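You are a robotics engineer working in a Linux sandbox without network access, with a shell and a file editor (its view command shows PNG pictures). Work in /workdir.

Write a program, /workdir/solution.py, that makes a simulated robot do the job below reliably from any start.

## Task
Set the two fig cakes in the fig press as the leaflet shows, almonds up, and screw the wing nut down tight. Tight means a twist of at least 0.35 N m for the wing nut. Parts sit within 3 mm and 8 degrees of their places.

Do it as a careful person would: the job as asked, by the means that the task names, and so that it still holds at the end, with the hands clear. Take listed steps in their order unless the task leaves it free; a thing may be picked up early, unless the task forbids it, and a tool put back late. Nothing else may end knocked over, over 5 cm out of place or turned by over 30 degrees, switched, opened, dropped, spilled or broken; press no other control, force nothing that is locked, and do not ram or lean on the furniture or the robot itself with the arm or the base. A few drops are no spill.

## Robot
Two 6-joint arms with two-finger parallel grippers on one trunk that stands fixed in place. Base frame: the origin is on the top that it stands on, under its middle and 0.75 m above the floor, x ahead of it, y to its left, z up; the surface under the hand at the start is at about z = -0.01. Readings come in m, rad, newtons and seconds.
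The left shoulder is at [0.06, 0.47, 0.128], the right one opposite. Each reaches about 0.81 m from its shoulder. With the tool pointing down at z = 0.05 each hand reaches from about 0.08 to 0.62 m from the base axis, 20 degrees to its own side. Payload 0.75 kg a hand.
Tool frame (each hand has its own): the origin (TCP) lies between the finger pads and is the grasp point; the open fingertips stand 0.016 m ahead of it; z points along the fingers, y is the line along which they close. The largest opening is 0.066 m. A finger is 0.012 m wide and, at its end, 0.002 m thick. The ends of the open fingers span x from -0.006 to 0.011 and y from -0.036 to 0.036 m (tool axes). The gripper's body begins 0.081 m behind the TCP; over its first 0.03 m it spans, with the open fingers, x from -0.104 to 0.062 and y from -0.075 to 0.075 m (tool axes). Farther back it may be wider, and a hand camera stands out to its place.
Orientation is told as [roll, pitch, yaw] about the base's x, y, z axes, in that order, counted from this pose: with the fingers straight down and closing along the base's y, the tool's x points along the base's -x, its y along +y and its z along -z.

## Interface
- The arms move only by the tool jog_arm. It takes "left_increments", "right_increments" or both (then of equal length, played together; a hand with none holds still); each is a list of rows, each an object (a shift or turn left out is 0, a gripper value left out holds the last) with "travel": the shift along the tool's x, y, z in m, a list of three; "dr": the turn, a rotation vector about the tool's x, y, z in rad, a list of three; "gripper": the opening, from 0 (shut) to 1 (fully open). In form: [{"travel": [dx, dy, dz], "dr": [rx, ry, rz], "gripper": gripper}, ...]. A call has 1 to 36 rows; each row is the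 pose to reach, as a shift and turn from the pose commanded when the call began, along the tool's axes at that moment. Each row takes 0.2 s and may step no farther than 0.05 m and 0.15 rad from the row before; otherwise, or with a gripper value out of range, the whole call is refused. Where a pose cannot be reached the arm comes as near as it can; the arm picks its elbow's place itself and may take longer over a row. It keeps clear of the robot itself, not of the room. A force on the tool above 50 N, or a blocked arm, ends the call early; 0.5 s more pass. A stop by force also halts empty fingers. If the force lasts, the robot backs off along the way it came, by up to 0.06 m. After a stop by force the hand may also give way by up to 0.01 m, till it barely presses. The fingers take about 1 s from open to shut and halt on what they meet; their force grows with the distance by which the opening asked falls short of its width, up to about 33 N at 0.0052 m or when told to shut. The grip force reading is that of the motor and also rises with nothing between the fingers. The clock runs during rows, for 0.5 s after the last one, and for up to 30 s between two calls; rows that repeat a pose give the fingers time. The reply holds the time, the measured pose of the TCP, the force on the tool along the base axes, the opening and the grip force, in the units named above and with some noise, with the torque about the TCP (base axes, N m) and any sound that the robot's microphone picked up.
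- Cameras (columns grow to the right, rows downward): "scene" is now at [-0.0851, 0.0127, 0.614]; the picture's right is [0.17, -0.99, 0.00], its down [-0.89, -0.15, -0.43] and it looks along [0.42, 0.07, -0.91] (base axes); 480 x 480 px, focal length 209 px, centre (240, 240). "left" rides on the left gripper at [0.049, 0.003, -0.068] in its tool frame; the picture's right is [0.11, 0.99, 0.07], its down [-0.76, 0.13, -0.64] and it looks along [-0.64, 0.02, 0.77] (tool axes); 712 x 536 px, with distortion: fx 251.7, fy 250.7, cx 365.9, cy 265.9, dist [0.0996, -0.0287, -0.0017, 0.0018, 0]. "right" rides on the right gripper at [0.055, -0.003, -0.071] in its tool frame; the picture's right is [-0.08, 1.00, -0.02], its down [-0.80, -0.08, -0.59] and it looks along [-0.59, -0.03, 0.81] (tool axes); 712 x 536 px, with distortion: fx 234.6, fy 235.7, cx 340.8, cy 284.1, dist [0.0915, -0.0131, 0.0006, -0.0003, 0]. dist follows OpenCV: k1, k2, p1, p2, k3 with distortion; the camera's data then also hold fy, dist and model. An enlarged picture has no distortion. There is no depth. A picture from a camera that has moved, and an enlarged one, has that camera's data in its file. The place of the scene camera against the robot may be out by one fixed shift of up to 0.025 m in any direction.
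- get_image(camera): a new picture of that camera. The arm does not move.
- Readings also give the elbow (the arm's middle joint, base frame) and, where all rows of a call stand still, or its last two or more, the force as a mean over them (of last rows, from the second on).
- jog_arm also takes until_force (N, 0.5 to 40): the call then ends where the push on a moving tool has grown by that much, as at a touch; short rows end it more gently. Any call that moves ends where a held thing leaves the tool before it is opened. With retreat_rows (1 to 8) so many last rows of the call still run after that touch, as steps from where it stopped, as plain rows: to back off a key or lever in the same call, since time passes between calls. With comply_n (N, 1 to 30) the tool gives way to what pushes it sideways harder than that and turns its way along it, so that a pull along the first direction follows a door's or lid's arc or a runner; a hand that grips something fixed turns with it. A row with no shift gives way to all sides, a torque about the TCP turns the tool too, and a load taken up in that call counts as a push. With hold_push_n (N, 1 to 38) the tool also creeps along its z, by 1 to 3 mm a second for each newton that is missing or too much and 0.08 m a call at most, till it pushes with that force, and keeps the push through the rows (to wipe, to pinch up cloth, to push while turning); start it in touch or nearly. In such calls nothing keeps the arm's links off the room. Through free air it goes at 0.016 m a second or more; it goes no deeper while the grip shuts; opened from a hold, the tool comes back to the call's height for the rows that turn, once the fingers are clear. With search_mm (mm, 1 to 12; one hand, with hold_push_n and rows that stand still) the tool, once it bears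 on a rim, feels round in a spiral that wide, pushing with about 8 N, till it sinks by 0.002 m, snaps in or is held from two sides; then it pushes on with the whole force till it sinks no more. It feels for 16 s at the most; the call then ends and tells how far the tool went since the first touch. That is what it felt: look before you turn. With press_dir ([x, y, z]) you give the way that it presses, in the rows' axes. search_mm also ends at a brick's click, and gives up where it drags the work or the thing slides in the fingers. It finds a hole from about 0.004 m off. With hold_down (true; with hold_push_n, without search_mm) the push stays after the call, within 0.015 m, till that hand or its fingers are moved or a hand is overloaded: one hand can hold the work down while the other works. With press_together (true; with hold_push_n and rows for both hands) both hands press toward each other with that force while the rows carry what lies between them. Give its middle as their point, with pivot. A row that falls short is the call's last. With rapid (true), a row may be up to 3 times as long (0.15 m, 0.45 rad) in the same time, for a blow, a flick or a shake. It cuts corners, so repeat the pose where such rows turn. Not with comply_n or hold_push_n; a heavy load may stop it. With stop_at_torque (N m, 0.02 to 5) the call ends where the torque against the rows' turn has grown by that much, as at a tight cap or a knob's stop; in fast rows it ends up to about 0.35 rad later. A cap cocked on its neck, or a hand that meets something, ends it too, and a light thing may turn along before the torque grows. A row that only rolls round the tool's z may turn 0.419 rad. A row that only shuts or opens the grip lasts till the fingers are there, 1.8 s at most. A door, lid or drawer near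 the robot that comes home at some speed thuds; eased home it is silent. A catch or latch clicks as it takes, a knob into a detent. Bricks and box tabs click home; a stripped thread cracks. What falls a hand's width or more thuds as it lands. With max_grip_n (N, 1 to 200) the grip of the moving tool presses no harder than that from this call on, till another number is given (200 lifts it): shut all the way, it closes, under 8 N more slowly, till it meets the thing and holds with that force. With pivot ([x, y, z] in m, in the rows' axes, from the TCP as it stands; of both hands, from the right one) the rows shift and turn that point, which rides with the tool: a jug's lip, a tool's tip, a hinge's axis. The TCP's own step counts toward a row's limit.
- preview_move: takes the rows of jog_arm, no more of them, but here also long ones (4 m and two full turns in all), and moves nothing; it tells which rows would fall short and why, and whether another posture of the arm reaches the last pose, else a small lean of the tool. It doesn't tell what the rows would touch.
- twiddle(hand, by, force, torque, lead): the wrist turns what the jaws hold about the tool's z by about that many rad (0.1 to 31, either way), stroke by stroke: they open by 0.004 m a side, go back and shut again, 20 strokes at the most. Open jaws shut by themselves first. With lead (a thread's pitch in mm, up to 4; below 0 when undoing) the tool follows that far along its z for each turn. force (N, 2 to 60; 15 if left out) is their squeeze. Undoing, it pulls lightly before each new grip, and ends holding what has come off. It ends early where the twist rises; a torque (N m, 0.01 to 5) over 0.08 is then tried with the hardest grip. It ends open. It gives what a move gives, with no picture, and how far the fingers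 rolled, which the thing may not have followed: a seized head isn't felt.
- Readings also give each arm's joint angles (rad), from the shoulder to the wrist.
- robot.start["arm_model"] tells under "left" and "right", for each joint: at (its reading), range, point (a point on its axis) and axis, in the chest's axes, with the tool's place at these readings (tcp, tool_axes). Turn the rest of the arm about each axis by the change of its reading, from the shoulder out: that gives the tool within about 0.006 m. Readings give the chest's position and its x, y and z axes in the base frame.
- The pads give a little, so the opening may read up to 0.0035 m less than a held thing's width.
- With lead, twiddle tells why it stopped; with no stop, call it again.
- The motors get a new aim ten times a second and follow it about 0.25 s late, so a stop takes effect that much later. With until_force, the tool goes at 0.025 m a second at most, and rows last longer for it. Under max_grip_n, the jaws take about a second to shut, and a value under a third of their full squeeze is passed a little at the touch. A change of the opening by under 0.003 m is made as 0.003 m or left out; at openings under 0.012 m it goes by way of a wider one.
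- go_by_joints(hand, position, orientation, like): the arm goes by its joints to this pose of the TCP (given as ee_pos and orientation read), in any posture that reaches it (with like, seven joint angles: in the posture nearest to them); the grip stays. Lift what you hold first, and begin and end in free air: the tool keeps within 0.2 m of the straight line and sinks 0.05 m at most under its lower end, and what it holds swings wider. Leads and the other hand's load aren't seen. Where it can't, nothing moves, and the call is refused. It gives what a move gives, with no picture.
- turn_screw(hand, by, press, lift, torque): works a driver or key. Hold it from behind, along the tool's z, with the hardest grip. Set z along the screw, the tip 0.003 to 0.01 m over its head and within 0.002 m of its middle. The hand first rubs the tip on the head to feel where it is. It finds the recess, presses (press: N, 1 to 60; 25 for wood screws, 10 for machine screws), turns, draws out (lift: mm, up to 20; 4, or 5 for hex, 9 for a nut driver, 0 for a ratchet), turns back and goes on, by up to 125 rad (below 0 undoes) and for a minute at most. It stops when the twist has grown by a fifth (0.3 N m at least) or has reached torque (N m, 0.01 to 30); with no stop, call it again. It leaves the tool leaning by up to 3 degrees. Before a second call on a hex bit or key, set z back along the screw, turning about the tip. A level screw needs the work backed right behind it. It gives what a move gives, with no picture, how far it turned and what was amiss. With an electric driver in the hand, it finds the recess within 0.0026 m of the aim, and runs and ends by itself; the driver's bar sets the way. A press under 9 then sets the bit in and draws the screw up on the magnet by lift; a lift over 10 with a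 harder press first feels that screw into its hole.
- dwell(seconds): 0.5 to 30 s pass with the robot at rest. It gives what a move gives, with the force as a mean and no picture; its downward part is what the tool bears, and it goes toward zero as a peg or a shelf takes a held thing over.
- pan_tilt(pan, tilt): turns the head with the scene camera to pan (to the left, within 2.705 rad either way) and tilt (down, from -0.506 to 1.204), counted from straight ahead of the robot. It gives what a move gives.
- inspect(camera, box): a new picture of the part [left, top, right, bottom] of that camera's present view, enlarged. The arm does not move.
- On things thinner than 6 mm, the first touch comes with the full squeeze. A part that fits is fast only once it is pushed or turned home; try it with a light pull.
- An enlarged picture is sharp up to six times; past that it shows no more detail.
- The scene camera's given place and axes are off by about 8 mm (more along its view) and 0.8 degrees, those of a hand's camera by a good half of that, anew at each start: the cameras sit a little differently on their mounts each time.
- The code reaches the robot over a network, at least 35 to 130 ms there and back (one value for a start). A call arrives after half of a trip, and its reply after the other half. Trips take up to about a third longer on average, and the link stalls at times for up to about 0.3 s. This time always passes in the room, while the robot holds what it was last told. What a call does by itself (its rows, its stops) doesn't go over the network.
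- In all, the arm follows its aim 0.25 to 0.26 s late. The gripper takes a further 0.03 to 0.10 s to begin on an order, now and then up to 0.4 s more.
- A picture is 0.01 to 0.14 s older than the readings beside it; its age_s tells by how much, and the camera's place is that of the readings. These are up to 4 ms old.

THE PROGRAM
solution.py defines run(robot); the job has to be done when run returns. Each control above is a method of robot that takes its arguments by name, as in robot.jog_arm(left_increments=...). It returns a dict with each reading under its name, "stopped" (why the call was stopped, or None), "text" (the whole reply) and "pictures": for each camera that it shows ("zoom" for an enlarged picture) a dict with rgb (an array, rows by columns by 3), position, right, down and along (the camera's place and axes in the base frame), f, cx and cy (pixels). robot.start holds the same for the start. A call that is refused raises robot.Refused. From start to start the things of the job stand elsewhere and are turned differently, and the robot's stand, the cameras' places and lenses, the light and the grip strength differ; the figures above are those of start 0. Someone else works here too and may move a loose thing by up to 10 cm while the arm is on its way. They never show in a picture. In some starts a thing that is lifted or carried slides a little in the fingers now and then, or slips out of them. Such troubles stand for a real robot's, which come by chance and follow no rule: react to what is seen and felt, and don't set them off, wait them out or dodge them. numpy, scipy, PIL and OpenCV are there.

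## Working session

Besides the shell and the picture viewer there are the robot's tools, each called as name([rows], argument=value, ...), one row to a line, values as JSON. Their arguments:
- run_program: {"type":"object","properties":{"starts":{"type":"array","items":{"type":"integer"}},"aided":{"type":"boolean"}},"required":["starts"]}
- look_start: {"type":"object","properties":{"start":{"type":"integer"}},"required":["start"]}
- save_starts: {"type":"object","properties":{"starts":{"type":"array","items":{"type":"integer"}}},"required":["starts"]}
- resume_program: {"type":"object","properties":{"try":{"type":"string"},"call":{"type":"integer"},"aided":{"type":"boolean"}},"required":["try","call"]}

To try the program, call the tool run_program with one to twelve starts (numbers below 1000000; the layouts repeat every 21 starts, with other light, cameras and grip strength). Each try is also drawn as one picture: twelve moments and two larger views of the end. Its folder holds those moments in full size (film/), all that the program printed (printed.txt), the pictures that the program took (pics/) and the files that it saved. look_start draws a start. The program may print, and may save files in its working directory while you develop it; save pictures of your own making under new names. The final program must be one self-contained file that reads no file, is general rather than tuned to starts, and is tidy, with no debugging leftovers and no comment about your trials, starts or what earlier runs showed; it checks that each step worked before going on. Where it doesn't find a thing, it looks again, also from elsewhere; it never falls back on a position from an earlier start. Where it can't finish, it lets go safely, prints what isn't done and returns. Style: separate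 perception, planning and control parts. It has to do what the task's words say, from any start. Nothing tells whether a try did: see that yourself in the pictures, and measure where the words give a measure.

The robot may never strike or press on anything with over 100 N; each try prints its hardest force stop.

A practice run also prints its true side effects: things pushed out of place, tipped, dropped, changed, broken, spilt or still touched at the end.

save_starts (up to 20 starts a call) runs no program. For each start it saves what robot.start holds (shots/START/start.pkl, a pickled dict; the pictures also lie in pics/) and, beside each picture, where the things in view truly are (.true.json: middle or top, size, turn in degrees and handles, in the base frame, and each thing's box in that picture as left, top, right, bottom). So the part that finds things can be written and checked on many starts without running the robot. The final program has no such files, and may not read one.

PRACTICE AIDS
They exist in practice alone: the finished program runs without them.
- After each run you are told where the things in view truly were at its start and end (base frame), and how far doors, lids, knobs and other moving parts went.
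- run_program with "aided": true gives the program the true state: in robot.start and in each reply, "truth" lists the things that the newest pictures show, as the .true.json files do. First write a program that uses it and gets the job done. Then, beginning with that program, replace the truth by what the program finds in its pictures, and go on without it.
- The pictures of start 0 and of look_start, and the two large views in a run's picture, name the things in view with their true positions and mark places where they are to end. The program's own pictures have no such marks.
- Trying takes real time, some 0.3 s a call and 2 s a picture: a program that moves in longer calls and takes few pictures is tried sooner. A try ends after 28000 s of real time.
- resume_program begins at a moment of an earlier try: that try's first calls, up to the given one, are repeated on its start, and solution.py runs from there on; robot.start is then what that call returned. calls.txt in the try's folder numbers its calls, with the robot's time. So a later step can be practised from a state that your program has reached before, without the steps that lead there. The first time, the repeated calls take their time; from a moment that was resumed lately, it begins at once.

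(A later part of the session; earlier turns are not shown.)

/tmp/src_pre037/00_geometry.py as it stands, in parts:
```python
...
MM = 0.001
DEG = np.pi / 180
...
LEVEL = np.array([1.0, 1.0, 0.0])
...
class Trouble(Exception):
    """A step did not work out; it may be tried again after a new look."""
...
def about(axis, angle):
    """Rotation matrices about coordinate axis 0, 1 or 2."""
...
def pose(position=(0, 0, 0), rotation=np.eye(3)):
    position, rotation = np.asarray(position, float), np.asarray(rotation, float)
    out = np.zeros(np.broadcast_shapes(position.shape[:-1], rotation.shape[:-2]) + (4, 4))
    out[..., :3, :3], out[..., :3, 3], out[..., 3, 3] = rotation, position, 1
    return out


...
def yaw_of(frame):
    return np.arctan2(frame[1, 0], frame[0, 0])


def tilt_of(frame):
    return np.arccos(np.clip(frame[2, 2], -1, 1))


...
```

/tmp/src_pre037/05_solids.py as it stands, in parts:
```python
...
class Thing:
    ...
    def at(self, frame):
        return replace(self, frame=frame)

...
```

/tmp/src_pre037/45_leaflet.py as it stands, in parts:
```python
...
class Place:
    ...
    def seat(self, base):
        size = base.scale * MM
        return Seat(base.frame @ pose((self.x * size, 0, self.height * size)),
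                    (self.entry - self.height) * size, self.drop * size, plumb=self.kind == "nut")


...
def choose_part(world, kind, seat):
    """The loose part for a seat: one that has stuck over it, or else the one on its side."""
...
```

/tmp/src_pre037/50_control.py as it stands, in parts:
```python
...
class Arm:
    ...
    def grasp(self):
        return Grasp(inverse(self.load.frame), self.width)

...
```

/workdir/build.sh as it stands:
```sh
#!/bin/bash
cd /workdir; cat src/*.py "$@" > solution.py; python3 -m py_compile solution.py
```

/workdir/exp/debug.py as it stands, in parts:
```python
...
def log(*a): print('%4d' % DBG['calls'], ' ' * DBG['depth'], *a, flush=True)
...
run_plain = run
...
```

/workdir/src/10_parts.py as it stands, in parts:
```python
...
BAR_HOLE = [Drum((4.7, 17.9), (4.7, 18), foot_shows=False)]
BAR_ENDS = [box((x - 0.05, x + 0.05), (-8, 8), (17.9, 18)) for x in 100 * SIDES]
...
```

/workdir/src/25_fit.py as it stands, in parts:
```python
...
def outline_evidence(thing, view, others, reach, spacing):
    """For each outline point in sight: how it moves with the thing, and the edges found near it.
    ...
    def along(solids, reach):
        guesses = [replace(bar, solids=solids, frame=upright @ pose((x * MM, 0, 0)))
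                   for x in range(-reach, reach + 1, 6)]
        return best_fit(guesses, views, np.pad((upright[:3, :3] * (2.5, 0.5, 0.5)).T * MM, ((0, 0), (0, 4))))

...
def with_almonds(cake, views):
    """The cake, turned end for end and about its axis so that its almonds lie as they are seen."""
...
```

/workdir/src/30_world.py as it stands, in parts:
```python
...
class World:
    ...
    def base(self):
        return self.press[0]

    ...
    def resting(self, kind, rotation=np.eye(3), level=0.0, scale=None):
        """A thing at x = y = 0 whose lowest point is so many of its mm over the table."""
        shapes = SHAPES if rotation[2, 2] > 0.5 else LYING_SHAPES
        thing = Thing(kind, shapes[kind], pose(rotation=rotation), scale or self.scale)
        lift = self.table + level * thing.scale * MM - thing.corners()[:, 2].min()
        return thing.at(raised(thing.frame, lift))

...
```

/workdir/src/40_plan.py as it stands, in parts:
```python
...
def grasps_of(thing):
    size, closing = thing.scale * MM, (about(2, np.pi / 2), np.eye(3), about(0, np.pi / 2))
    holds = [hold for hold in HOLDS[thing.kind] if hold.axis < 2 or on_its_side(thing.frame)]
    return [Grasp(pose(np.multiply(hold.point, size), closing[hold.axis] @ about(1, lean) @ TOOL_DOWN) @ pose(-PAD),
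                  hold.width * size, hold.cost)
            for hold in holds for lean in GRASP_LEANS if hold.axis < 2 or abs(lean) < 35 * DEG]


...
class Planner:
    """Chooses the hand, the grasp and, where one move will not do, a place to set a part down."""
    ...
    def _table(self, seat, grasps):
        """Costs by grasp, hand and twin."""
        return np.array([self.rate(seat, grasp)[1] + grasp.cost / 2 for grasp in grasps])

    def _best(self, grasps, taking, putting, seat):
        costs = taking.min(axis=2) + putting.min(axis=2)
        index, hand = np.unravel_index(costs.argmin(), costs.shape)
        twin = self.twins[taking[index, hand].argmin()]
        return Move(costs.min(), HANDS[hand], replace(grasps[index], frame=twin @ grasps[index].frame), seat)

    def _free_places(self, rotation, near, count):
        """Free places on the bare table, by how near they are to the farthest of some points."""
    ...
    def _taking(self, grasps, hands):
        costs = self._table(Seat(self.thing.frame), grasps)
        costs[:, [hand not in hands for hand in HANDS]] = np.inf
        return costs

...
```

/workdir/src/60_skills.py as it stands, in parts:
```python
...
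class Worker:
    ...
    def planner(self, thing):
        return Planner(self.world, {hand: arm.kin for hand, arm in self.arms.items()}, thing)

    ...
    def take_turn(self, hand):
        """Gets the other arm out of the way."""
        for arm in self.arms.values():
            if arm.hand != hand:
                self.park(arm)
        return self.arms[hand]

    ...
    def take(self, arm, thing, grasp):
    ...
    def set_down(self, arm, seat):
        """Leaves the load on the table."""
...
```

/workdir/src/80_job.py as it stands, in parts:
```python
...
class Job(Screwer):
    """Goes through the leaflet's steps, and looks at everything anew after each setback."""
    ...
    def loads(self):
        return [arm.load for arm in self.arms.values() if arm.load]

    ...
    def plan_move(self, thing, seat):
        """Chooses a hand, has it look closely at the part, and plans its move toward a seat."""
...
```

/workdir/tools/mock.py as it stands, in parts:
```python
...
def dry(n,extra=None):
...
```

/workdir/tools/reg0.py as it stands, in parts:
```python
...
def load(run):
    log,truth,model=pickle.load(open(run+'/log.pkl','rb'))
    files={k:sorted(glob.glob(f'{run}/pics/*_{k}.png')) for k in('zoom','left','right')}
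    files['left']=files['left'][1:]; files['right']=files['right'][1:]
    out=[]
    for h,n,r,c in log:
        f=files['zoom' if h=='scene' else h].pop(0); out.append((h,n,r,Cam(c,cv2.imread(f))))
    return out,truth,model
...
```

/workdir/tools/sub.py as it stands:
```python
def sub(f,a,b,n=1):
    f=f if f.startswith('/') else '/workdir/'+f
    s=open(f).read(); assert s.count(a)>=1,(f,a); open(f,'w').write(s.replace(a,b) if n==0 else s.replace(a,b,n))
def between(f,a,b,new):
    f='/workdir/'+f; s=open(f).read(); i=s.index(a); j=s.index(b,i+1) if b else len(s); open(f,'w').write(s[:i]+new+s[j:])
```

```bash
cd /workdir && python3 - <<'E'
exec(open('tools/sub.py').read())
between('src/25_fit.py','    hole = along(BAR_HOLE, 96)','def with_almonds(','''    ends = along(BAR_ENDS, 18)
    shows_ends = ends.quality > 0.55
    hole = along(BAR_HOLE, 18 if shows_ends else 96)
    if hole.quality > 0.38:
        return bar.at(hole.frame)
    if not shows_ends:
        raise Trouble("the bar's hole is not seen")
    shows_middle = any(outline_evidence(hole.at(ends.frame), view, (), 0, 3.5) for view in views)
    return bar.at(ends.frame @ rolls[1] if shows_middle else ends.frame)


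''')
E
cat > /tmp/m_bar.py <<'E'
__name__='x'
exec(open('/workdir/tools/mock.py').read())
def extra_for(n,mode):
    def extra(job):
        f0=job.fill; done=[]
        def fill(place):
            if place.kind=='spring': raise SystemError
            if place.kind!='bar':
                t=choose_part(job.world,place.kind,place.seat(job.world.base)); job.world.loose.remove(t); t.frame=place.seat(job.world.base).frame; job.world.press.append(t); return
            if not done:
                done.append(1); b=[t for t in job.world.loose if t.kind=='bar'][0]
                m=job.world.resting('bar',about(0,np.pi/2))
                if mode:
                    pl=list(job.planner(b)._free_places(about(0,np.pi/2),[job.world.base.position],8))[mode]; b.frame=pl.frame
                else: b.frame=pose(b.position*LEVEL,about(2,yaw_of(b.frame)))@m.frame
            f0(place)
        job.fill=fill; Job.SETBACKS=2
    return extra
nm=Planner.next_move
def nm1(s,*a):
    t=time.process_time(); m=nm(s,*a); print('   ',m.hand,'cost %.1f w %.0f tilt %.0f'%(m.cost,m.grasp.width/MM,tilt_of(m.seat.frame)/DEG),m.seat.frame[:3,3]/MM,'cpu %.0f'%(time.process_time()-t)); return m
Planner.next_move=nm1
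for a in sys.argv[1:]:
    n,mode=map(int,a.split(':'))
    try: dry(n,extra_for(n,mode))
    except Exception: print(n,traceback.format_exc(-3))
E
export OMP_NUM_THREADS=1; (timeout 550 python3 /tmp/m_bar.py 320:0 0:0 1:1 2:2 3:3 4:0 > /tmp/a.txt 2>&1 &  timeout 550 python3 /tmp/m_bar.py 5:4 6:0 7:5 8:1 9:0 10:2 > /tmp/b.txt 2>&1; wait); cat /tmp/a.txt /tmp/b.txt
```

```text
    right cost 7.8 w 18 tilt 44 [324.    0.   -0.1] cpu 14
    right cost 7.8 w 18 tilt 44 [324.    0.   -0.1] cpu 13
    left cost 1.3 w 20 tilt 0 [142.   20.   88.2] cpu 0
    left cost 1.3 w 20 tilt 0 [142.   20.   88.2] cpu 0
320 bar:r90 bar:l10 calls 119 pics 17 cpu 30
    right cost 9.0 w 18 tilt 44 [228.  -60.   -2.9] cpu 14
    right cost 9.0 w 18 tilt 44 [228.  -60.   -2.9] cpu 15
    left cost 1.3 w 20 tilt 0 [302.  119.   87.5] cpu 0
    left cost 1.3 w 20 tilt 0 [302.  119.   87.5] cpu 0
0 bar:r90 bar:l10 calls 119 pics 17 cpu 32
    left cost 8.6 w 18 tilt 44 [108.  -24.   -2.1] cpu 14
    left cost 8.6 w 18 tilt 44 [108.  -24.   -2.1] cpu 14
    left cost 1.4 w 20 tilt 0 [202. 140.  87.] cpu 0
    left cost 1.4 w 20 tilt 0 [202. 140.  87.] cpu 0
1 bar:l90 bar:l0 calls 125 pics 17 cpu 31
    left cost 12.5 w 17 tilt 44 [192.  144.   -3.6] cpu 15
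    left cost 12.5 w 17 tilt 44 [192.  144.   -3.6] cpu 15
    left cost 1.0 w 19 tilt 0 [310.  100.   79.1] cpu 0
    left cost 1.0 w 19 tilt 0 [310.  100.   79.1] cpu 0
2 bar:l90 bar:l180 calls 117 pics 17 cpu 33
    left cost 1.1 w 0 tilt 90 [ 95.5 105.7   7.2] cpu 1
    left cost 1.1 w 0 tilt 90 [ 95.5 105.7   7.2] cpu 1
3 Traceback (most recent call last):
  File "/workdir/src/50_control.py", line 92, in _jog
    self._call("jog_arm", **{f"{self.hand}_increments": rows}, **options)
    ~~~~~~~~~~^^^^^^^^^^^^^^^^^^^^^^^^^^^^^^^^^^^^^^^^^^^^^^^^^^^^^^^^^^^
  File "/workdir/src/50_control.py", line 87, in _call
    self._read(getattr(self.robot, control)(**arguments))
               ~~~~~~~~~~~~~~~~~~~~~~~~~~~~^^^^^^^^^^^^^
  File "<string>", line 38, in jog_arm
AttributeError: 'Mock' object has no attribute 'meets'

    right cost 8.4 w 18 tilt 44 [ 444.  -108.     1.8] cpu 13
    right cost 8.4 w 18 tilt 44 [ 444.  -108.     1.8] cpu 13
    right cost 1.9 w 20 tilt 0 [210.   48.   89.1] cpu 0
    right cost 1.9 w 20 tilt 0 [210.   48.   89.1] cpu 0
4 bar:r90 bar:r160 calls 117 pics 17 cpu 29
    right cost 7.8 w 18 tilt 44 [324.    0.   -0.1] cpu 13
    right cost 7.8 w 18 tilt 44 [324.    0.   -0.1] cpu 13
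    left cost 1.3 w 20 tilt 0 [142.   20.   88.2] cpu 0
    left cost 1.3 w 20 tilt 0 [142.   20.   88.2] cpu 0
5 bar:r90 bar:l170 calls 119 pics 17 cpu 30
    right cost 12.0 w 18 tilt 44 [480. -36.  -0.] cpu 14
    right cost 12.0 w 18 tilt 44 [480. -36.  -0.] cpu 14
    left cost 3.3 w 20 tilt 0 [262.   89.   89.4] cpu 0
    left cost 3.3 w 20 tilt 0 [262.   89.   89.4] cpu 0
6 bar:r90 bar:l30 calls 119 pics 17 cpu 31
    right cost 11.6 w 19 tilt 44 [324.    0.    3.2] cpu 14
    right cost 11.6 w 19 tilt 44 [324.    0.    3.2] cpu 14
    left cost 1.3 w 21 tilt 0 [180.   83.   95.8] cpu 0
    left cost 1.3 w 21 tilt 0 [180.   83.   95.8] cpu 0
7 bar:r90 bar:l10 calls 124 pics 17 cpu 31
    left cost 12.1 w 17 tilt 44 [120.   96.   -0.4] cpu 15
    left cost 12.1 w 17 tilt 44 [120.   96.   -0.4] cpu 15
    left cost 1.4 w 19 tilt 0 [217.   69.   83.6] cpu 0
    left cost 1.4 w 19 tilt 0 [217.   69.   83.6] cpu 0
8 bar:l90 bar:l180 calls 122 pics 17 cpu 33
    right cost 10.2 w 18 tilt 44 [ 96. -24.   6.] cpu 14
    right cost 10.2 w 18 tilt 44 [ 96. -24.   6.] cpu 13
    left cost 2.4 w 20 tilt 0 [270.   64.   96.2] cpu 0
    left cost 2.4 w 20 tilt 0 [270.   64.   96.2] cpu 0
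9 bar:r90 bar:l10 calls 124 pics 17 cpu 30
    right cost 10.0 w 19 tilt 44 [252.    0.    0.4] cpu 13
    right cost 10.0 w 19 tilt 44 [252.    0.    0.4] cpu 13
    left cost 1.2 w 21 tilt 0 [139.   27.   95.9] cpu 0
    left cost 1.2 w 21 tilt 0 [139.   27.   95.9] cpu 0
10 bar:r90 bar:l180 calls 121 pics 17 cpu 29
```

```bash
cd /workdir && cat > exp/roll.py <<'E'

def main(robot):
    f0 = Job.fill; todo = [1]
    f = robot.start['pictures']['scene']['f']
    if any(abs(f - g) < 1e-6 for g in SKIP): todo.clear()
    rng = np.random.default_rng(int(f * 1e3))
    def fill(job, place):
        if place.kind == 'bar' and todo and not job.loads():
            seat = place.seat(job.world.base); thing = choose_part(job.world, 'bar', seat)
            hand = job.plan_move(thing, seat).hand; p = job.planner(thing); G = grasps_of(thing); T = p._taking(G, [hand])
            near = thing.position + rng.uniform(0, 1) * (job.world.base.position - thing.position)
            places = [replace(s, drop=3 * MM) for s in p._free_places(about(0, 49 * DEG), [near], 25)]
            move = min((p._best(G, T, p._table(s, G), s) for s in places), key=lambda m: m.cost); log('LAYING', move.cost)
            if np.isfinite(move.cost):
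                arm = job.take_turn(move.hand); job.take(arm, thing, move.grasp); todo.clear(); job.set_down(arm, move.seat)
                job.world.loose.pop(); raise Trouble('TEST: bar laid on its side')
            todo.clear()
        f0(job, place)
    Job.fill = fill; Job.SETBACKS = 14
    run_plain(robot)
E
python3 - <<'E' >> exp/roll.py
import pickle
print('SKIP =',[float(pickle.load(open(f'/workdir/shots/{n}/start.pkl','rb'))['pictures']['scene']['f']) for n in (320,321)])
E
tail -1 exp/roll.py; ./build.sh && python3 tools/lint.py && ./build.sh exp/debug.py exp/roll.py
```

```text
SKIP = [208.4, 248.9]
lines 2645 long []
```

```bash
cd /workdir && ls runs | tail -3 && tail -5 solution.py
```

```text
040_start320
040_start321
wholes.pkl
            todo.clear()
        f0(job, place)
    Job.fill = fill; Job.SETBACKS = 14
    run_plain(robot)
SKIP = [208.4, 248.9]
```

run_program(starts=[320,321,322,323,324,326,328,330], aided=false)

```text
start 320: the program ran to its end; ended at 1341 s after 1126 calls; force stops 0; side effects: none; picture: runs/042_start320/film.png
truly, at the start (base frame, m): press base middle [0.142, 0.02, 0.076], turned -95.0 degrees; steel mould middle [0.117, 0.328, 0.016], turned -62.0 degrees; fig cake middle [0.307, 0.242, 0.017], turned -8.0 degrees; wooden follower middle [0.277, -0.097, 0.015], turned -109.0 degrees; steel mould middle [0.09, 0.23, 0.016], turned -134.0 degrees; fig cake middle [0.298, 0.149, 0.017], turned 9.0 degrees; wooden follower middle [0.235, -0.263, 0.015], turned -39.0 degrees; press bar middle [0.327, -0.174, 0.001], turned -99.0 degrees; press spring middle [0.134, -0.173, 0.015], turned -115.0 degrees; brass washer middle [0.133, -0.237, 0.015], turned -106.0 degrees; wing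 nut middle [0.126, -0.302, 0.013], turned -37.0 degrees; stoneware crock middle [0.415, -0.457, 0.06], turned -145.0 degrees; fig board middle [0.301, 0.194, -0.002], turned -80.0 degrees; peg board middle [0.133, -0.237, 0.004], turned -91.0 degrees; leaflet middle [0.498, 0.332, 0.121], turned -92.0 degrees
truly, at the end (base frame, m): press base middle [0.142, 0.016, 0.076], turned -95.0 degrees; steel mould middle [0.149, 0.084, 0.044], turned 51.0 degrees; wooden follower middle [0.149, 0.084, 0.077], turned -96.0 degrees; steel mould middle [0.135, -0.054, 0.044], turned 175.0 degrees; wooden follower middle [0.136, -0.054, 0.077], turned -95.0 degrees; press bar middle [0.142, 0.016, 0.096], turned -95.0 degrees; press spring middle [0.142, 0.015, 0.12], turned -72.0 degrees; brass washer middle [0.143, 0.016, 0.137], turned -97.0 degrees; wing nut middle [0.142, 0.016, 0.153], turned 103.0 degrees; stoneware crock middle [0.415, -0.457, 0.06], turned -145.0 degrees; leaflet middle [0.498, 0.332, 0.121], turned -92.0 degrees; peg board middle [0.133, -0.239, 0.004], turned -91.0 degrees; fig board middle [0.301, 0.194, -0.002], turned -80.0 degrees
1124  watch q=0.51 d=[-1.4 -2.5 -0.2] r=[ 0.   0.  -0.4]
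Done: the press is assembled and its nut is tight.
1126  end t=1540 cpu=132

start 321: the program ran to its end; ended at 1896 s after 1649 calls; force stops 0; side effects: none; picture: runs/042_start321/film.png
truly, at the start (base frame, m): press base middle [0.262, 0.089, 0.077], turned -89.0 degrees; steel mould middle [0.081, 0.314, 0.017], turned -93.0 degrees; fig cake middle [0.29, 0.467, 0.018], turned 3.0 degrees; wooden follower middle [0.234, -0.147, 0.016], turned -134.0 degrees; steel mould middle [0.172, 0.328, 0.017], turned -115.0 degrees; fig cake middle [0.271, 0.381, 0.018], turned -73.0 degrees; wooden follower middle [0.359, -0.105, 0.016], turned 18.0 degrees; press bar middle [0.486, -0.032, 0.002], turned -98.0 degrees; press spring middle [0.101, -0.101, 0.016], turned -35.0 degrees; brass washer middle [0.093, -0.159, 0.015], turned -76.0 degrees; wing nut middle [0.073, -0.236, 0.014], turned -117.0 degrees; leaflet middle [0.536, 0.462, 0.13], turned -95.0 degrees; fig board middle [0.277, 0.418, -0.002], turned -86.0 degrees; peg board middle [0.093, -0.159, 0.005], turned -85.0 degrees; stoneware crock middle [0.581, -0.303, 0.069], turned -82.0 degrees
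truly, at the end (base frame, m): press base middle [0.262, 0.089, 0.077], turned -89.0 degrees; steel mould middle [0.263, 0.019, 0.045], turned -136.0 degrees; wooden follower middle [0.262, 0.02, 0.078], turned -89.0 degrees; steel mould middle [0.262, 0.159, 0.045], turned -27.0 degrees; wooden follower middle [0.261, 0.159, 0.078], turned 91.0 degrees; press bar middle [0.262, 0.089, 0.098], turned -89.0 degrees; press spring middle [0.262, 0.089, 0.122], turned -3.0 degrees; brass washer middle [0.262, 0.089, 0.14], turned -91.0 degrees; wing nut middle [0.262, 0.089, 0.155], turned -175.0 degrees; fig board middle [0.277, 0.418, -0.002], turned -86.0 degrees; leaflet middle [0.536, 0.462, 0.13], turned -95.0 degrees
1647  watch q=0.43 d=[-1.6  0.   0.9] r=[ 0.   0.  -0.8]
Done: the press is assembled and its nut is tight.
1649  end t=2216 cpu=186

start 322: the program ran to its end; ended at 1381 s after 1149 calls; force stops 0; side effects: none; picture: runs/042_start322/film.png
truly, at the start (base frame, m): press base middle [0.18, 0.083, 0.084], turned -98.0 degrees; steel mould middle [0.039, 0.314, 0.021], turned -62.0 degrees; fig cake middle [0.214, -0.206, 0.02], turned 111.0 degrees; wooden follower middle [0.31, -0.083, 0.02], turned -85.0 degrees; steel mould middle [0.252, 0.319, 0.021], turned -66.0 degrees; fig cake middle [0.198, -0.13, 0.02], turned 126.0 degrees; wooden follower middle [0.394, -0.215, 0.02], turned -6.0 degrees; press bar middle [0.387, -0.045, 0.006], turned -104.0 degrees; press spring middle [0.356, 0.216, 0.02], turned 104.0 degrees; brass washer middle [0.354, 0.255, 0.02], turned 104.0 degrees; wing nut middle [0.344, 0.33, 0.018], turned -53.0 degrees; fig board middle [0.199, -0.173, 0.001], turned 91.0 degrees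; peg board middle [0.354, 0.255, 0.009], turned 92.0 degrees; leaflet middle [0.584, 0.355, 0.12], turned -92.0 degrees; stoneware crock middle [0.585, -0.284, 0.068], turned -77.0 degrees
truly, at the end (base frame, m): press base middle [0.179, 0.084, 0.084], turned -98.0 degrees; steel mould middle [0.169, 0.011, 0.051], turned -112.0 degrees; fig cake middle [0.169, 0.011, 0.046], turned 138.0 degrees; wooden follower middle [0.19, 0.155, 0.084], turned -98.0 degrees; steel mould middle [0.19, 0.156, 0.051], turned 1.0 degrees; fig cake middle [0.192, 0.156, 0.046], turned 135.0 degrees; wooden follower middle [0.169, 0.011, 0.085], turned 82.0 degrees; press bar middle [0.179, 0.083, 0.105], turned -99.0 degrees; press spring middle [0.18, 0.084, 0.13], turned -67.0 degrees; brass washer middle [0.18, 0.083, 0.148], turned 66.0 degrees; wing nut middle [0.179, 0.084, 0.164], turned -131.0 degrees; peg board middle [0.354, 0.255, 0.009], turned 92.0 degrees; leaflet middle [0.584, 0.355, 0.12], turned -92.0 degrees; fig board middle [0.199, -0.173, 0.001], turned 91.0 degrees
1147  watch q=0.51 d=[ 0.6 -0.4 -0.8] r=[ 0.   0.  -0.5]
Done: the press is assembled and its nut is tight.
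1149  end t=1598 cpu=129

start 323: the program ran to its end; ended at 1455 s after 1257 calls; force stops 0; side effects: none; picture: runs/042_start323/film.png
truly, at the start (base frame, m): press base middle [0.217, 0.069, 0.072], turned -95.0 degrees; steel mould middle [0.101, 0.306, 0.016], turned -55.0 degrees; fig cake middle [0.164, -0.14, 0.016], turned 153.0 degrees; wooden follower middle [0.173, 0.332, 0.015], turned -91.0 degrees; steel mould middle [0.313, -0.149, 0.016], turned -77.0 degrees; fig cake middle [0.164, -0.231, 0.016], turned 48.0 degrees; wooden follower middle [0.3, -0.24, 0.015], turned -49.0 degrees; press bar middle [0.391, -0.117, 0.002], turned -102.0 degrees; press spring middle [0.319, 0.422, 0.015], turned 88.0 degrees; brass washer middle [0.325, 0.346, 0.014], turned 85.0 degrees; wing nut middle [0.355, 0.281, 0.013], turned 94.0 degrees; fig board middle [0.153, -0.185, -0.002], turned -87.0 degrees; peg board middle [0.325, 0.346, 0.005], turned -81.0 degrees; leaflet middle [0.517, 0.387, 0.129], turned -100.0 degrees; stoneware crock middle [0.62, -0.318, 0.066], turned -100.0 degrees
truly, at the end (base frame, m): press base middle [0.216, 0.072, 0.072], turned -96.0 degrees; steel mould middle [0.223, 0.137, 0.042], turned 56.0 degrees; fig cake middle [0.222, 0.138, 0.038], turned 168.0 degrees; wooden follower middle [0.223, 0.137, 0.073], turned 85.0 degrees; steel mould middle [0.209, 0.006, 0.042], turned -173.0 degrees; fig cake middle [0.209, 0.006, 0.039], turned 69.0 degrees; wooden follower middle [0.209, 0.005, 0.074], turned -96.0 degrees; press bar middle [0.216, 0.071, 0.092], turned 84.0 degrees; press spring middle [0.216, 0.071, 0.115], turned 38.0 degrees; brass washer middle [0.216, 0.071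, 0.131], turned -6.0 degrees; wing nut middle [0.216, 0.072, 0.146], turned 98.0 degrees; peg board middle [0.324, 0.347, 0.005], turned -81.0 degrees; leaflet middle [0.517, 0.387, 0.129], turned -100.0 degrees; fig board middle [0.153, -0.185, -0.002], turned -87.0 degrees
1255  watch q=0.52 d=[-0.3  4.  -1.6] r=[ 0.   0.  -0.9]
Done: the press is assembled and its nut is tight.
1257  end t=1649 cpu=150

start 324: the program ran to its end; ended at 1523 s after 1281 calls; force stops 0; side effects: none; picture: runs/042_start324/film.png
truly, at the start (base frame, m): press base middle [0.27, 0.064, 0.084], turned -103.0 degrees; steel mould middle [0.09, 0.328, 0.023], turned -64.0 degrees; fig cake middle [0.15, -0.287, 0.024], turned -132.0 degrees; wooden follower middle [0.341, -0.142, 0.022], turned -130.0 degrees; steel mould middle [0.272, 0.303, 0.023], turned -54.0 degrees; fig cake middle [0.22, -0.211, 0.024], turned 163.0 degrees; wooden follower middle [0.428, -0.201, 0.022], turned -25.0 degrees; press bar middle [0.467, -0.056, 0.008], turned -89.0 degrees; press spring middle [0.449, 0.233, 0.022], turned -59.0 degrees; brass washer middle [0.445, 0.315, 0.022], turned 66.0 degrees; wing nut middle [0.452, 0.368, 0.02], turned 158.0 degrees; peg board middle [0.445, 0.315, 0.011], turned 82.0 degrees; fig board middle [0.185, -0.251, 0.004], turned 61.0 degrees; leaflet middle [0.666, 0.286, 0.128], turned -87.0 degrees; stoneware crock middle [0.684, -0.316, 0.077], turned -112.0 degrees
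truly, at the end (base frame, m): press base middle [0.269, 0.063, 0.084], turned -104.0 degrees; steel mould middle [0.286, 0.132, 0.051], turned 42.0 degrees; fig cake middle [0.253, -0.006, 0.047], turned 8.0 degrees; wooden follower middle [0.286, 0.131, 0.085], turned -103.0 degrees; steel mould middle [0.252, -0.005, 0.051], turned -172.0 degrees; fig cake middle [0.286, 0.132, 0.047], turned -126.0 degrees; wooden follower middle [0.253, -0.005, 0.085], turned 76.0 degrees; press bar middle [0.269, 0.063, 0.105], turned -104.0 degrees; press spring middle [0.269, 0.064, 0.129], turned -88.0 degrees; brass washer middle [0.27, 0.063, 0.147], turned -101.0 degrees; wing nut middle [0.269, 0.063, 0.162], turned 42.0 degrees; fig board middle [0.185, -0.251, 0.004], turned 61.0 degrees; peg board middle [0.445, 0.315, 0.011], turned 82.0 degrees
1279  watch q=0.49 d=[-0.6 -1.1  0. ] r=[ 0.   0.  -0.4]
Done: the press is assembled and its nut is tight.
1281  end t=1715 cpu=162

start 326: the program ran to its end; ended at 1587 s after 1220 calls; force stops 0; side effects: none; picture: runs/042_start326/film.png
truly, at the start (base frame, m): press base middle [0.162, -0.001, 0.075], turned -96.0 degrees; steel mould middle [0.167, 0.341, 0.019], turned -139.0 degrees; fig cake middle [0.03, -0.211, 0.019], turned 78.0 degrees; wooden follower middle [0.266, -0.183, 0.018], turned -126.0 degrees; steel mould middle [0.145, 0.247, 0.019], turned -100.0 degrees; fig cake middle [-0.031, -0.304, 0.019], turned 35.0 degrees; wooden follower middle [0.193, -0.273, 0.018], turned -12.0 degrees; press bar middle [0.379, -0.14, 0.005], turned -123.0 degrees; press spring middle [0.262, 0.301, 0.018], turned -16.0 degrees; brass washer middle [0.294, 0.251, 0.018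], turned 99.0 degrees; wing nut middle [0.316, 0.199, 0.016], turned 106.0 degrees; leaflet middle [0.497, 0.266, 0.129], turned -107.0 degrees; peg board middle [0.294, 0.251, 0.008], turned -81.0 degrees; fig board middle [-0.005, -0.247, 0.001], turned -119.0 degrees
truly, at the end (base frame, m): press base middle [0.163, 0.001, 0.075], turned -96.0 degrees; steel mould middle [0.169, 0.066, 0.045], turned -41.0 degrees; fig cake middle [0.168, 0.066, 0.041], turned -103.0 degrees; wooden follower middle [0.17, 0.066, 0.076], turned -96.0 degrees; steel mould middle [0.155, -0.064, 0.045], turned 180.0 degrees; fig cake middle [0.156, -0.064, 0.041], turned -141.0 degrees; wooden follower middle [0.155, -0.064, 0.076], turned 84.0 degrees; press bar middle [0.163, 0.0, 0.094], turned -96.0 degrees; press spring middle [0.162, 0.001, 0.117], turned -51.0 degrees; brass washer middle [0.164, 0.001, 0.133], turned -75.0 degrees; wing nut middle [0.163, 0.001, 0.147], turned -23.0 degrees; stoneware crock middle [0.368, -0.539, 0.072], turned -126.0 degrees; peg board middle [0.294, 0.251, 0.008], turned -81.0 degrees; leaflet middle [0.497, 0.266, 0.129], turned -107.0 degrees
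1218  watch q=0.57 d=[-0.5 -0.2  0.1] r=[ 0.   0.  -0.3]
Done: the press is assembled and its nut is tight.
1220  end t=1805 cpu=174

start 328: the program ran to its end; ended at 1654 s after 1284 calls; force stops 0; side effects: none; picture: runs/042_start328/film.png
truly, at the start (base frame, m): press base middle [0.255, 0.1, 0.076], turned -83.0 degrees; steel mould middle [0.192, -0.233, 0.016], turned -108.0 degrees; fig cake middle [0.292, 0.374, 0.016], turned 83.0 degrees; wooden follower middle [0.206, -0.122, 0.015], turned -100.0 degrees; steel mould middle [0.188, 0.318, 0.016], turned -81.0 degrees; fig cake middle [0.326, 0.305, 0.016], turned -92.0 degrees; wooden follower middle [0.104, 0.338, 0.015], turned -15.0 degrees; press bar middle [0.385, -0.089, 0.001], turned -114.0 degrees; press spring middle [0.12, -0.101, 0.015], turned 14.0 degrees; brass washer middle [0.105, -0.165, 0.014], turned 94.0 degrees; wing nut middle [0.073, -0.224, 0.013], turned 68.0 degrees; stoneware crock middle [0.517, -0.367, 0.062], turned -104.0 degrees; leaflet middle [0.543, 0.382, 0.131], turned -79.0 degrees; fig board middle [0.312, 0.342, -0.003], turned -88.0 degrees
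truly, at the end (base frame, m): press base middle [0.254, 0.099, 0.076], turned -84.0 degrees; steel mould middle [0.262, 0.029, 0.044], turned 64.0 degrees; wooden follower middle [0.263, 0.03, 0.077], turned -83.0 degrees; steel mould middle [0.246, 0.169, 0.044], turned 15.0 degrees; wooden follower middle [0.246, 0.17, 0.077], turned 97.0 degrees; press bar middle [0.255, 0.099, 0.097], turned -83.0 degrees; press spring middle [0.255, 0.098, 0.121], turned -25.0 degrees; brass washer middle [0.255, 0.099, 0.138], turned 97.0 degrees; wing nut middle [0.254, 0.099, 0.154], turned -9.0 degrees; fig board middle [0.312, 0.342, -0.003], turned -88.0 degrees; leaflet middle [0.543, 0.382, 0.131], turned -79.0 degrees; stoneware crock middle [0.517, -0.367, 0.062], turned -104.0 degrees
1282  watch q=0.57 d=[ 0.6  0.1 -0.3] r=[ 0.   0.  -0.3]
Done: the press is assembled and its nut is tight.
1284  end t=1894 cpu=196

start 330: the program ran to its end; ended at 1416 s after 1165 calls; force stops 0; side effects: none; picture: runs/042_start330/film.png
truly, at the start (base frame, m): press base middle [0.241, 0.06, 0.089], turned -80.0 degrees; steel mould middle [0.035, 0.2, 0.025], turned -48.0 degrees; fig cake middle [0.337, 0.363, 0.025], turned -88.0 degrees; wooden follower middle [0.358, -0.134, 0.024], turned -107.0 degrees; steel mould middle [0.35, -0.221, 0.025], turned -82.0 degrees; fig cake middle [0.287, 0.278, 0.025], turned 153.0 degrees; wooden follower middle [0.154, 0.255, 0.024], turned -33.0 degrees; press bar middle [0.434, -0.054, 0.009], turned -95.0 degrees; press spring middle [0.244, -0.17, 0.024], turned 168.0 degrees; brass washer middle [0.244, -0.258, 0.023], turned 96.0 degrees; wing nut middle [0.234, -0.337, 0.022], turned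 -92.0 degrees; fig board middle [0.312, 0.318, 0.004], turned -95.0 degrees; peg board middle [0.244, -0.258, 0.012], turned -95.0 degrees; leaflet middle [0.528, 0.404, 0.122], turned -68.0 degrees; stoneware crock middle [0.644, -0.339, 0.072], turned -118.0 degrees
truly, at the end (base frame, m): press base middle [0.241, 0.06, 0.089], turned -80.0 degrees; steel mould middle [0.229, 0.134, 0.055], turned 96.0 degrees; wooden follower middle [0.255, -0.013, 0.09], turned -80.0 degrees; steel mould middle [0.254, -0.014, 0.055], turned -72.0 degrees; wooden follower middle [0.229, 0.134, 0.09], turned -80.0 degrees; press bar middle [0.242, 0.059, 0.112], turned -80.0 degrees; press spring middle [0.242, 0.06, 0.138], turned 177.0 degrees; brass washer middle [0.242, 0.06, 0.156], turned 113.0 degrees; wing nut middle [0.241, 0.06, 0.173], turned 16.0 degrees; fig board middle [0.312, 0.318, 0.004], turned -95.0 degrees; peg board middle [0.244, -0.259, 0.012], turned -95.0 degrees; leaflet middle [0.528, 0.404, 0.122], turned -68.0 degrees
1163  watch q=0.53 d=[ 0.1 -0.6 -0.5] r=[ 0.   0.  -0.3]
Done: the press is assembled and its nut is tight.
1165  end t=1625 cpu=153
```

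```bash
cd /workdir && grep -n "Setback\|LAYING" runs/042_start*/out.txt; sed -n '/TEST: bar laid/,/holds bar/p' runs/042_start323/out.txt | cut -c1-200
```

```text
runs/042_start321/out.txt:344:Setback: the nut did not go in.
runs/042_start321/out.txt:356:Setback: the nut cannot be set down as it is held.
runs/042_start321/out.txt:424:Setback: the nut did not go in.
runs/042_start321/out.txt:436:Setback: the nut cannot be set down as it is held.
runs/042_start322/out.txt:184: 543  LAYING 3.632109234297379
runs/042_start322/out.txt:199:Setback: TEST: bar laid on its side.
runs/042_start323/out.txt:178: 542  LAYING 3.406362564232374
runs/042_start323/out.txt:194:Setback: TEST: bar laid on its side.
runs/042_start323/out.txt:216:Setback: the bar slipped out of the right hand.
runs/042_start323/out.txt:236:Setback: the bar slipped out of the left hand.
runs/042_start324/out.txt:231: 639  LAYING 5.587045805799317
runs/042_start324/out.txt:247:Setback: TEST: bar laid on its side.
runs/042_start326/out.txt:35:Setback: the mould is not where it was expected.
runs/042_start326/out.txt:208: 603  LAYING 3.408564322000635
runs/042_start326/out.txt:223:Setback: TEST: bar laid on its side.
runs/042_start328/out.txt:174: 542  LAYING 3.384806647079398
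runs/042_start328/out.txt:189:Setback: TEST: bar laid on its side.
runs/042_start330/out.txt:182: 528  LAYING inf
runs/042_start330/out.txt:286:Setback: the fingers did not close on the nut.
 586  TROUBLE TEST: bar laid on its side 
Setback: TEST: bar laid on its side.
 586   recover 
 588    watch q=0.52 d=[ 0.7 -0.1  0.4] r=[ 0.  0. -0.]
 605  recover -> scale 0.947 table -6.7 bar [285 -59   5] t2 q0.91, spring [317 423  14] t0 q0.45, washer [325 349  11] t0 q0.59, nut [355 284  11] t0 q0.52, base [216  69  72] t0 q0.58
 605  fill ======== bar 0  t=748 cpu=94
 605   next_move -> right cost 3.9 lean -20 w 18.9 to [216.2  69.4  83.9]
 607   watch q=0.56 d=[-0.   0.   0.1] r=[ 0.  0. -0.]
 613   fit#71 bar q=0.42 d=[ 1.8  0.5 -2.5] r=[-0.   0.  -0.1]
 613   fit#72 bar q=0.65 d=[ 2.1  0.2 -3.6] r=[-1.5  1.4 -1. ]
 613   fit#73 bar q=0.65 d=[ 0.  0. -0.] r=[-0.  -0.1 -0. ]
 613   fit#74 bar q=0.65 d=[ 0.3  0.5 -0.3] r=[-0.  -0.1  0. ]
 613   next_move -> right cost 5.0 lean -30 w 18.9 to [216.2  69.4  83.9]
 616   fit#75 bar q=0.77 d=[-0.1 -0.4  0. ] r=[0. 0. 0.]
 631   approach ->  | 83:0.9/0.1/-2 58:0.5/1.3/4 45:1.4/-0.8/4 38:2.0/1.2/4 34:0.4/-0.1/4 32:0.8/-0.0/4 28:0.2/0.1/4 24:0.6/0.4/4 20:0.6/0.1/4 19:0.7/-0.3/5 18:0.6/-0.4/5 17:0.9/-1.6/4 16:0.2/-0.2/3 1
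 632   grip -> w=18.6 f=32.6
 636   rise ->  | 16:0.6/-2.5/-6 20:0.5/-3.3/-8 26:0.2/-2.1/-8 33:1.0/-2.2/-9 F=[ 0.2  1.5 -8.6]
 638    fit#76 bar q=0.91 d=[-0.5 -0.6  0.6] r=[ 0.6 -0.4 -0.3]
 638    fit#77 bar q=0.91 d=[-0.7 -0.6  0.8] r=[ 0.7 -0.4 -0.3]
 638   see_load -> [(array([ 3.3, -0.5, 12.4]), array([-28.2,   0.2, -49.9]), 'w', 18.599999999999998)]
 639    watch q=0.56 d=[-0.1 -0.1  0.4] r=[ 0.   0.  -0.1]
 640    !! jog_arm {'stopped': 'stopped in row 7 (right hand): the held thing left the tool; the commanded pose is now the measured one'}
 640    TROUBLE the bar slipped out of the right hand 
Setback: the bar slipped out of the right hand.
 640   recover 
 642    watch q=0.54 d=[-0.1 -0.1  0.3] r=[ 0.   0.  -0.1]
 659  recover -> scale 0.947 table -6.7 bar [296 -12   3] t1 q0.88, spring [317 423  14] t0 q0.45, washer [325 349  11] t0 q0.59, nut [355 284  11] t0 q0.52, base [216  69  72] t0 q0.58
 659  fill ======== bar 0  t=804 cpu=105
 659   next_move -> left cost 2.7 lean 10 w 18.9 to [216.4  69.4  83.9]
 661   watch q=0.53 d=[-0.1  0.1  0.3] r=[0. 0. 0.]
 667   fit#78 bar q=0.70 d=[ 0.7 -0.  -2. ] r=[-0.  -0.  -0.3]
 667   fit#79 bar q=0.80 d=[-0.   0.3 -0.2] r=[-0.3  1.2 -0. ]
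 667   next_move -> left cost 2.8 lean 10 w 18.9 to [216.4  69.4  83.9]
 670   fit#80 bar q=0.81 d=[-0.2  0.1  0. ] r=[0. 0. 0.]
 682   approach ->  | 72:1.4/1.0/-3 50:1.3/3.4/2 40:1.0/1.0/3 34:0.6/0.2/4 30:0.5/0.2/4 29:1.7/-3.0/1 25:0.6/0.7/3 21:1.5/2.2/2 17:0.4/0.8/3 13:0.5/-1.0/4 12:0.7/-1.4/2 F=[-1.   2.2  2.4]
 683   grip -> w=18.2 f=32.9
 687   rise ->  | 15:1.4/-3.8/-6 19:0.2/-3.5/-9 25:0.5/-2.7/-8 32:0.4/-2.9/-7 F=[ 1.4 -1.7 -7. ]
 689    fit#81 bar q=0.83 d=[0.1 0.  0.8] r=[ 0.1 -0.3 -0.3]
 689    fit#82 bar q=0.86 d=[-0.2 -0.   1.7] r=[ 0.1 -0.9 -0.4]
 689   see_load -> [(array([20.1, -0.1, 13.8]), array([  9.7,  -0. , -56.5]), 'w', 18.2)]
 690    watch q=0.52 d=[-0.1 -0.1  0.4] r=[0. 0. 0.]
 691    !! jog_arm {'stopped': 'stopped in row 5 (left hand): the held thing left the tool; the commanded pose is now the measured one'}
 691    TROUBLE the bar slipped out of the left hand 
Setback: the bar slipped out of the left hand.
 691   recover 
 693    watch q=0.51 d=[-0.1  0.   0.3] r=[ 0.  0. -0.]
 710  recover -> scale 0.947 table -6.7 bar [298 -11   3] t1 q0.89, spring [317 423  14] t0 q0.45, washer [325 349  11] t0 q0.59, nut [355 284  11] t0 q0.52, base [216  69  72] t0 q0.58
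 710  fill ======== bar 0  t=873 cpu=118
 710   next_move -> left cost 2.7 lean 10 w 18.9 to [216.3  69.5  83.9]
 712   watch q=0.53 d=[0.1 0.1 0. ] r=[0.  0.  0.1]
 718   fit#83 bar q=0.63 d=[ 0.7  0.1 -1.2] r=[ 0.  -0.  -0.4]
 718   fit#84 bar q=0.73 d=[ 0.   0.3 -0.7] r=[-0.4  1.3 -0. ]
 718   next_move -> left cost 2.8 lean 10 w 18.9 to [216.3  69.5  83.9]
 721   fit#85 bar q=0.80 d=[ 0.  -0.2  0. ] r=[0. 0. 0.]
 733   approach ->  | 65:0.4/-1.3/-1 47:0.6/1.6/4 38:0.3/1.0/4 34:1.0/-0.8/4 30:0.9/-0.0/3 30:0.5/-0.5/4 26:0.5/0.7/3 22:0.5/0.4/3 18:0.1/-0.7/4 14:0.4/-1.3/3 13:0.6/-0.8/2 F=[-0.5  1.8  2.5]
 734   grip -> w=18.2 f=32.9
 738   rise ->  | 16:2.0/-3.1/-7 20:1.6/-4.8/-7 26:1.4/-2.9/-6 33:2.0/-2.0/-7 F=[ 2.  -2.7 -7.3]
 740    fit#86 bar q=0.88 d=[-0.1  0.1  0.8] r=[ 0.1 -0.1 -0.2]
 740    fit#87 bar q=0.87 d=[-0.1  0.1  0.9] r=[ 0.3 -0.1 -0.2]
 740   see_load -> [(array([18.1,  0. , 14.9]), array([ 10.3,   0.5, -56.4]), 'w', 18.2)]
 741    watch q=0.51 d=[-0.  -0.1  0.4] r=[0. 0. 0.]
 747    fit#88 stud q=0.59 d=[-0.8  0.   0.2] r=[0. 0. 0.]
 747    fit#89 stud q=0.59 d=[-0.5  0.   0.6] r=[0. 0. 0.]
 747   aim_at_seat -> [215.5  69.5  84.1]
 750    fit#90 bar q=0.83 d=[-0.1  0.   0.3] r=[ 0.  -0.2  0. ]
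 750    fit#91 bar q=0.83 d=[-0.1  0.   0.3] r=[ 0.1 -0.2  0. ]
 750   see_load -> [(array([18.1,  0. , 15.1]), array([ 10.5,   0.6, -56.3]), 'w', 18.2)]
 759   approach ->  | 192:1.2/1.9/1 186:0.2/3.3/2 182:0.6/1.9/2 180:0.5/1.4/3 179:0.6/-0.6/3 178:0.3/-0.7/3 174:0.4/0.6/3 173:0.7/-0.3/4 F=[ 0.3 -1.5  3.7]
 779   press_down -> 3.0 | 171:0.5/-0.8/2 169:1.2/0.6/3 167:1.2/1.0/2 165:0.6/0.0/4 161:0.5/-0.1/4 157:0.3/-0.4/2 153:0.5/0.6/3 149:0.6/0.0/2 145:0.2/0.1/3 141:0.2/-0.1/2 137:0.3/-0.2/3 133:0.2/-0.2/3
 786   rise ->  | 103:0.7/2.6/3 106:1.9/-0.5/-6 110:0.6/-0.3/-6 116:0.5/-0.7/-5 125:0.5/-0.4/-6 128:0.6/0.1/-5 F=[ 0.  -1.5 -5.2]
 794   fit#92 bar q=0.76 d=[ 0.4 -0.6 -0.6] r=[ 0.6  1.3 -0.2]
 794   holds bar True [ 0.4 -0.6 -0.6] tilt 1.3 spin -0.3
```

```bash
cd /workdir && sed -n 1,4p runs/042_start321/out.txt | cut -c1-250; sed -n '/======== spring/,/holds washer/p' runs/042_start321/out.txt | grep -v "watch q\|rise ->" | cut -c1-190 | head -130
```

```text
  89   polish -> [258, 241, 276, 240, 160, 142, 239, 324, 220, 280, 142, 252, 199, 171, 93, 298, 276, 167] [ 1.  -0.2  0.2 -1.4  1.8 -0.5] [ 1.2  0.3  0.2 -1.9 -1.5 -2.3]
 114  prepare -> scale 0.995 table -7.3 leaflet [533 467 132] t0 q0.82, crock [ 594 -303   64] t0 q0.40, fig board [270 419  -2] t0 q0.42, peg board [  92 -160    5] t0 q0.67, bar [484 -29   2] t0 q0.88, mould [ 74 310  23] t0 q0.71, mould [163 325  
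 114  fill ======== mould 70  t=255 cpu=50
 114   next_move -> left cost 0.2 lean 10 w 58.5 to [256.2 160.1  23.5]
 687  fill ======== spring 0  t=850 cpu=98
 687   next_move -> left cost 1.6 lean -10 w 17.3 to [259.1  89.7 107.5]
 698   fit#98 spring q=0.63 d=[-0.1  0.1 -2. ] r=[ 0.  0. -0.]
 698   next_move -> left cost 1.5 lean -10 w 17.3 to [259.1  89.7 107.5]
 701   fit#99 spring q=0.68 d=[-0.3  0.   0. ] r=[0. 0. 0.]
 715   approach ->  | 63:1.5/-2.1/-2 57:1.3/1.2/3 53:0.4/0.8/4 51:0.7/0.1/4 47:0.9/-0.7/4 43:0.5/0.3/4 39:0.6/0.9/4 38:0.6/-0.1/3 37:0.6/-0.8/4 36:0.6/-1.4/4 35:0.5/-0.5/2 34:0.8/0.6/2 33:1.
 716   grip -> w=16.8 f=19.0
 722    fit#100 spring q=0.80 d=[-0.5 -0.5 -0.2] r=[-0.  -1.5  0. ]
 722    fit#101 spring q=0.68 d=[-1.7 -0.2  1. ] r=[-0.6 -2.8  0.1]
 722   see_load -> [(array([ 3.6, -0.3, 15.6]), array([ -8.7,  -0.5, -56.6]), 'w', 16.799999999999997)]
 729    fit#102 stud q=0.60 d=[0.6 0.8 0.5] r=[0. 0. 0.]
 729   aim_at_seat -> [259.7  90.5 108.1]
 732    fit#103 spring q=0.82 d=[ 0.9 -0.2 -0.8] r=[ 0.4  1.4 -0.1]
 732    fit#104 spring q=0.71 d=[-1.3  0.3  1.3] r=[-0.7 -1.4  0.2]
 732   see_load -> [(array([ 4.5, -0.6, 14.9]), array([-10. ,  -0. , -56.4]), 'w', 16.799999999999997)]
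 741   approach ->  | 212:0.5/3.6/3 206:0.3/3.8/4 202:0.3/0.7/4 200:0.3/1.0/3 196:0.5/0.6/3 195:0.6/1.5/1 194:0.2/0.4/4 193:0.3/-0.9/4 F=[ 0.6 -1.9  3.5]
 758   press_down -> 1.1 | 191:0.2/-0.4/4 189:0.3/-0.6/4 187:0.2/-0.3/4 185:0.2/-0.4/5 181:0.1/0.2/4 177:0.1/0.4/4 173:0.4/-1.2/5 169:0.5/-0.2/4 165:0.4/0.7/4 161:0.5/-0.8/4 157:0.4/-0.2/4 1
 772   fit#105 spring q=0.64 d=[ 0.6 -0.9 -0.5] r=[-0.4  0.7 -0. ]
 772   holds spring True [ 0.6 -0.9 -0.5] tilt 0.6 spin -60.2
 772  fill ======== washer 0  t=941 cpu=102
 772   next_move -> left cost 2.5 lean -20 w 25.9 to [259.1  89.7 137.4]
 780   fit#106 washer q=0.74 d=[ 0.2 -0.4 -3.2] r=[0. 0. 0.]
 780   next_move -> left cost 2.4 lean -20 w 25.9 to [259.1  89.7 137.4]
 783   fit#107 washer q=0.78 d=[0.  0.1 0. ] r=[0. 0. 0.]
 792   approach ->  | 54:1.2/-0.7/-1 47:0.3/3.0/4 43:0.3/0.5/4 39:0.4/-0.3/4 35:0.4/0.7/4 31:0.4/-0.8/4 27:0.3/-0.5/3 25:0.4/0.1/3 F=[-0.1 -2.8  2.9]
 793   grip -> w=25.2 f=19.4
 799    fit#108 washer q=0.94 d=[ 0.9 -0.6 -0.6] r=[ 0.   0.1 -0. ]
 799    fit#109 washer q=0.94 d=[ 0.9 -0.6 -0.7] r=[ 0.1  0.2 -0. ]
 799   see_load -> [(array([ 1.8, -0.5,  6.7]), array([-19.5,  -0.2, -53.9]), 'w', 25.2)]
 806    fit#110 stud q=0.61 d=[0.2 0.8 2. ] r=[0. 0. 0.]
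 806   aim_at_seat -> [259.3  90.5 139.5]
 809    fit#111 washer q=0.91 d=[ 0.1 -0.  -0.1] r=[ 0.   0.1 -0. ]
 809    fit#112 washer q=0.91 d=[ 0.1 -0.  -0.2] r=[ 0.   0.1 -0. ]
 809   see_load -> [(array([ 1.9, -0.6,  6.6]), array([-19.6,  -0.2, -53.8]), 'w', 25.2)]
 817   approach ->  | 197:1.1/2.3/1 189:0.7/2.8/3 185:1.2/2.5/4 181:0.7/0.9/4 181:0.4/-0.9/4 177:0.3/0.4/5 174:0.5/-0.1/4 F=[-0.4 -1.3  4.1]
 823   press_down -> -0.2 | 172:0.5/-0.3/3 170:1.0/0.9/9 168:0.4/1.6/9 166:0.5/0.8/5 162:0.7/0.6/4 158:0.7/-0.2/5 F=[-0.5  0.9  5.1]
 837   fit#113 washer q=0.77 d=[ 0.6  1.  -1.7] r=[-1.  0.  0.]
 837   holds washer True [ 0.6  1.  -1.7] tilt 0.9 spin 75.3
```

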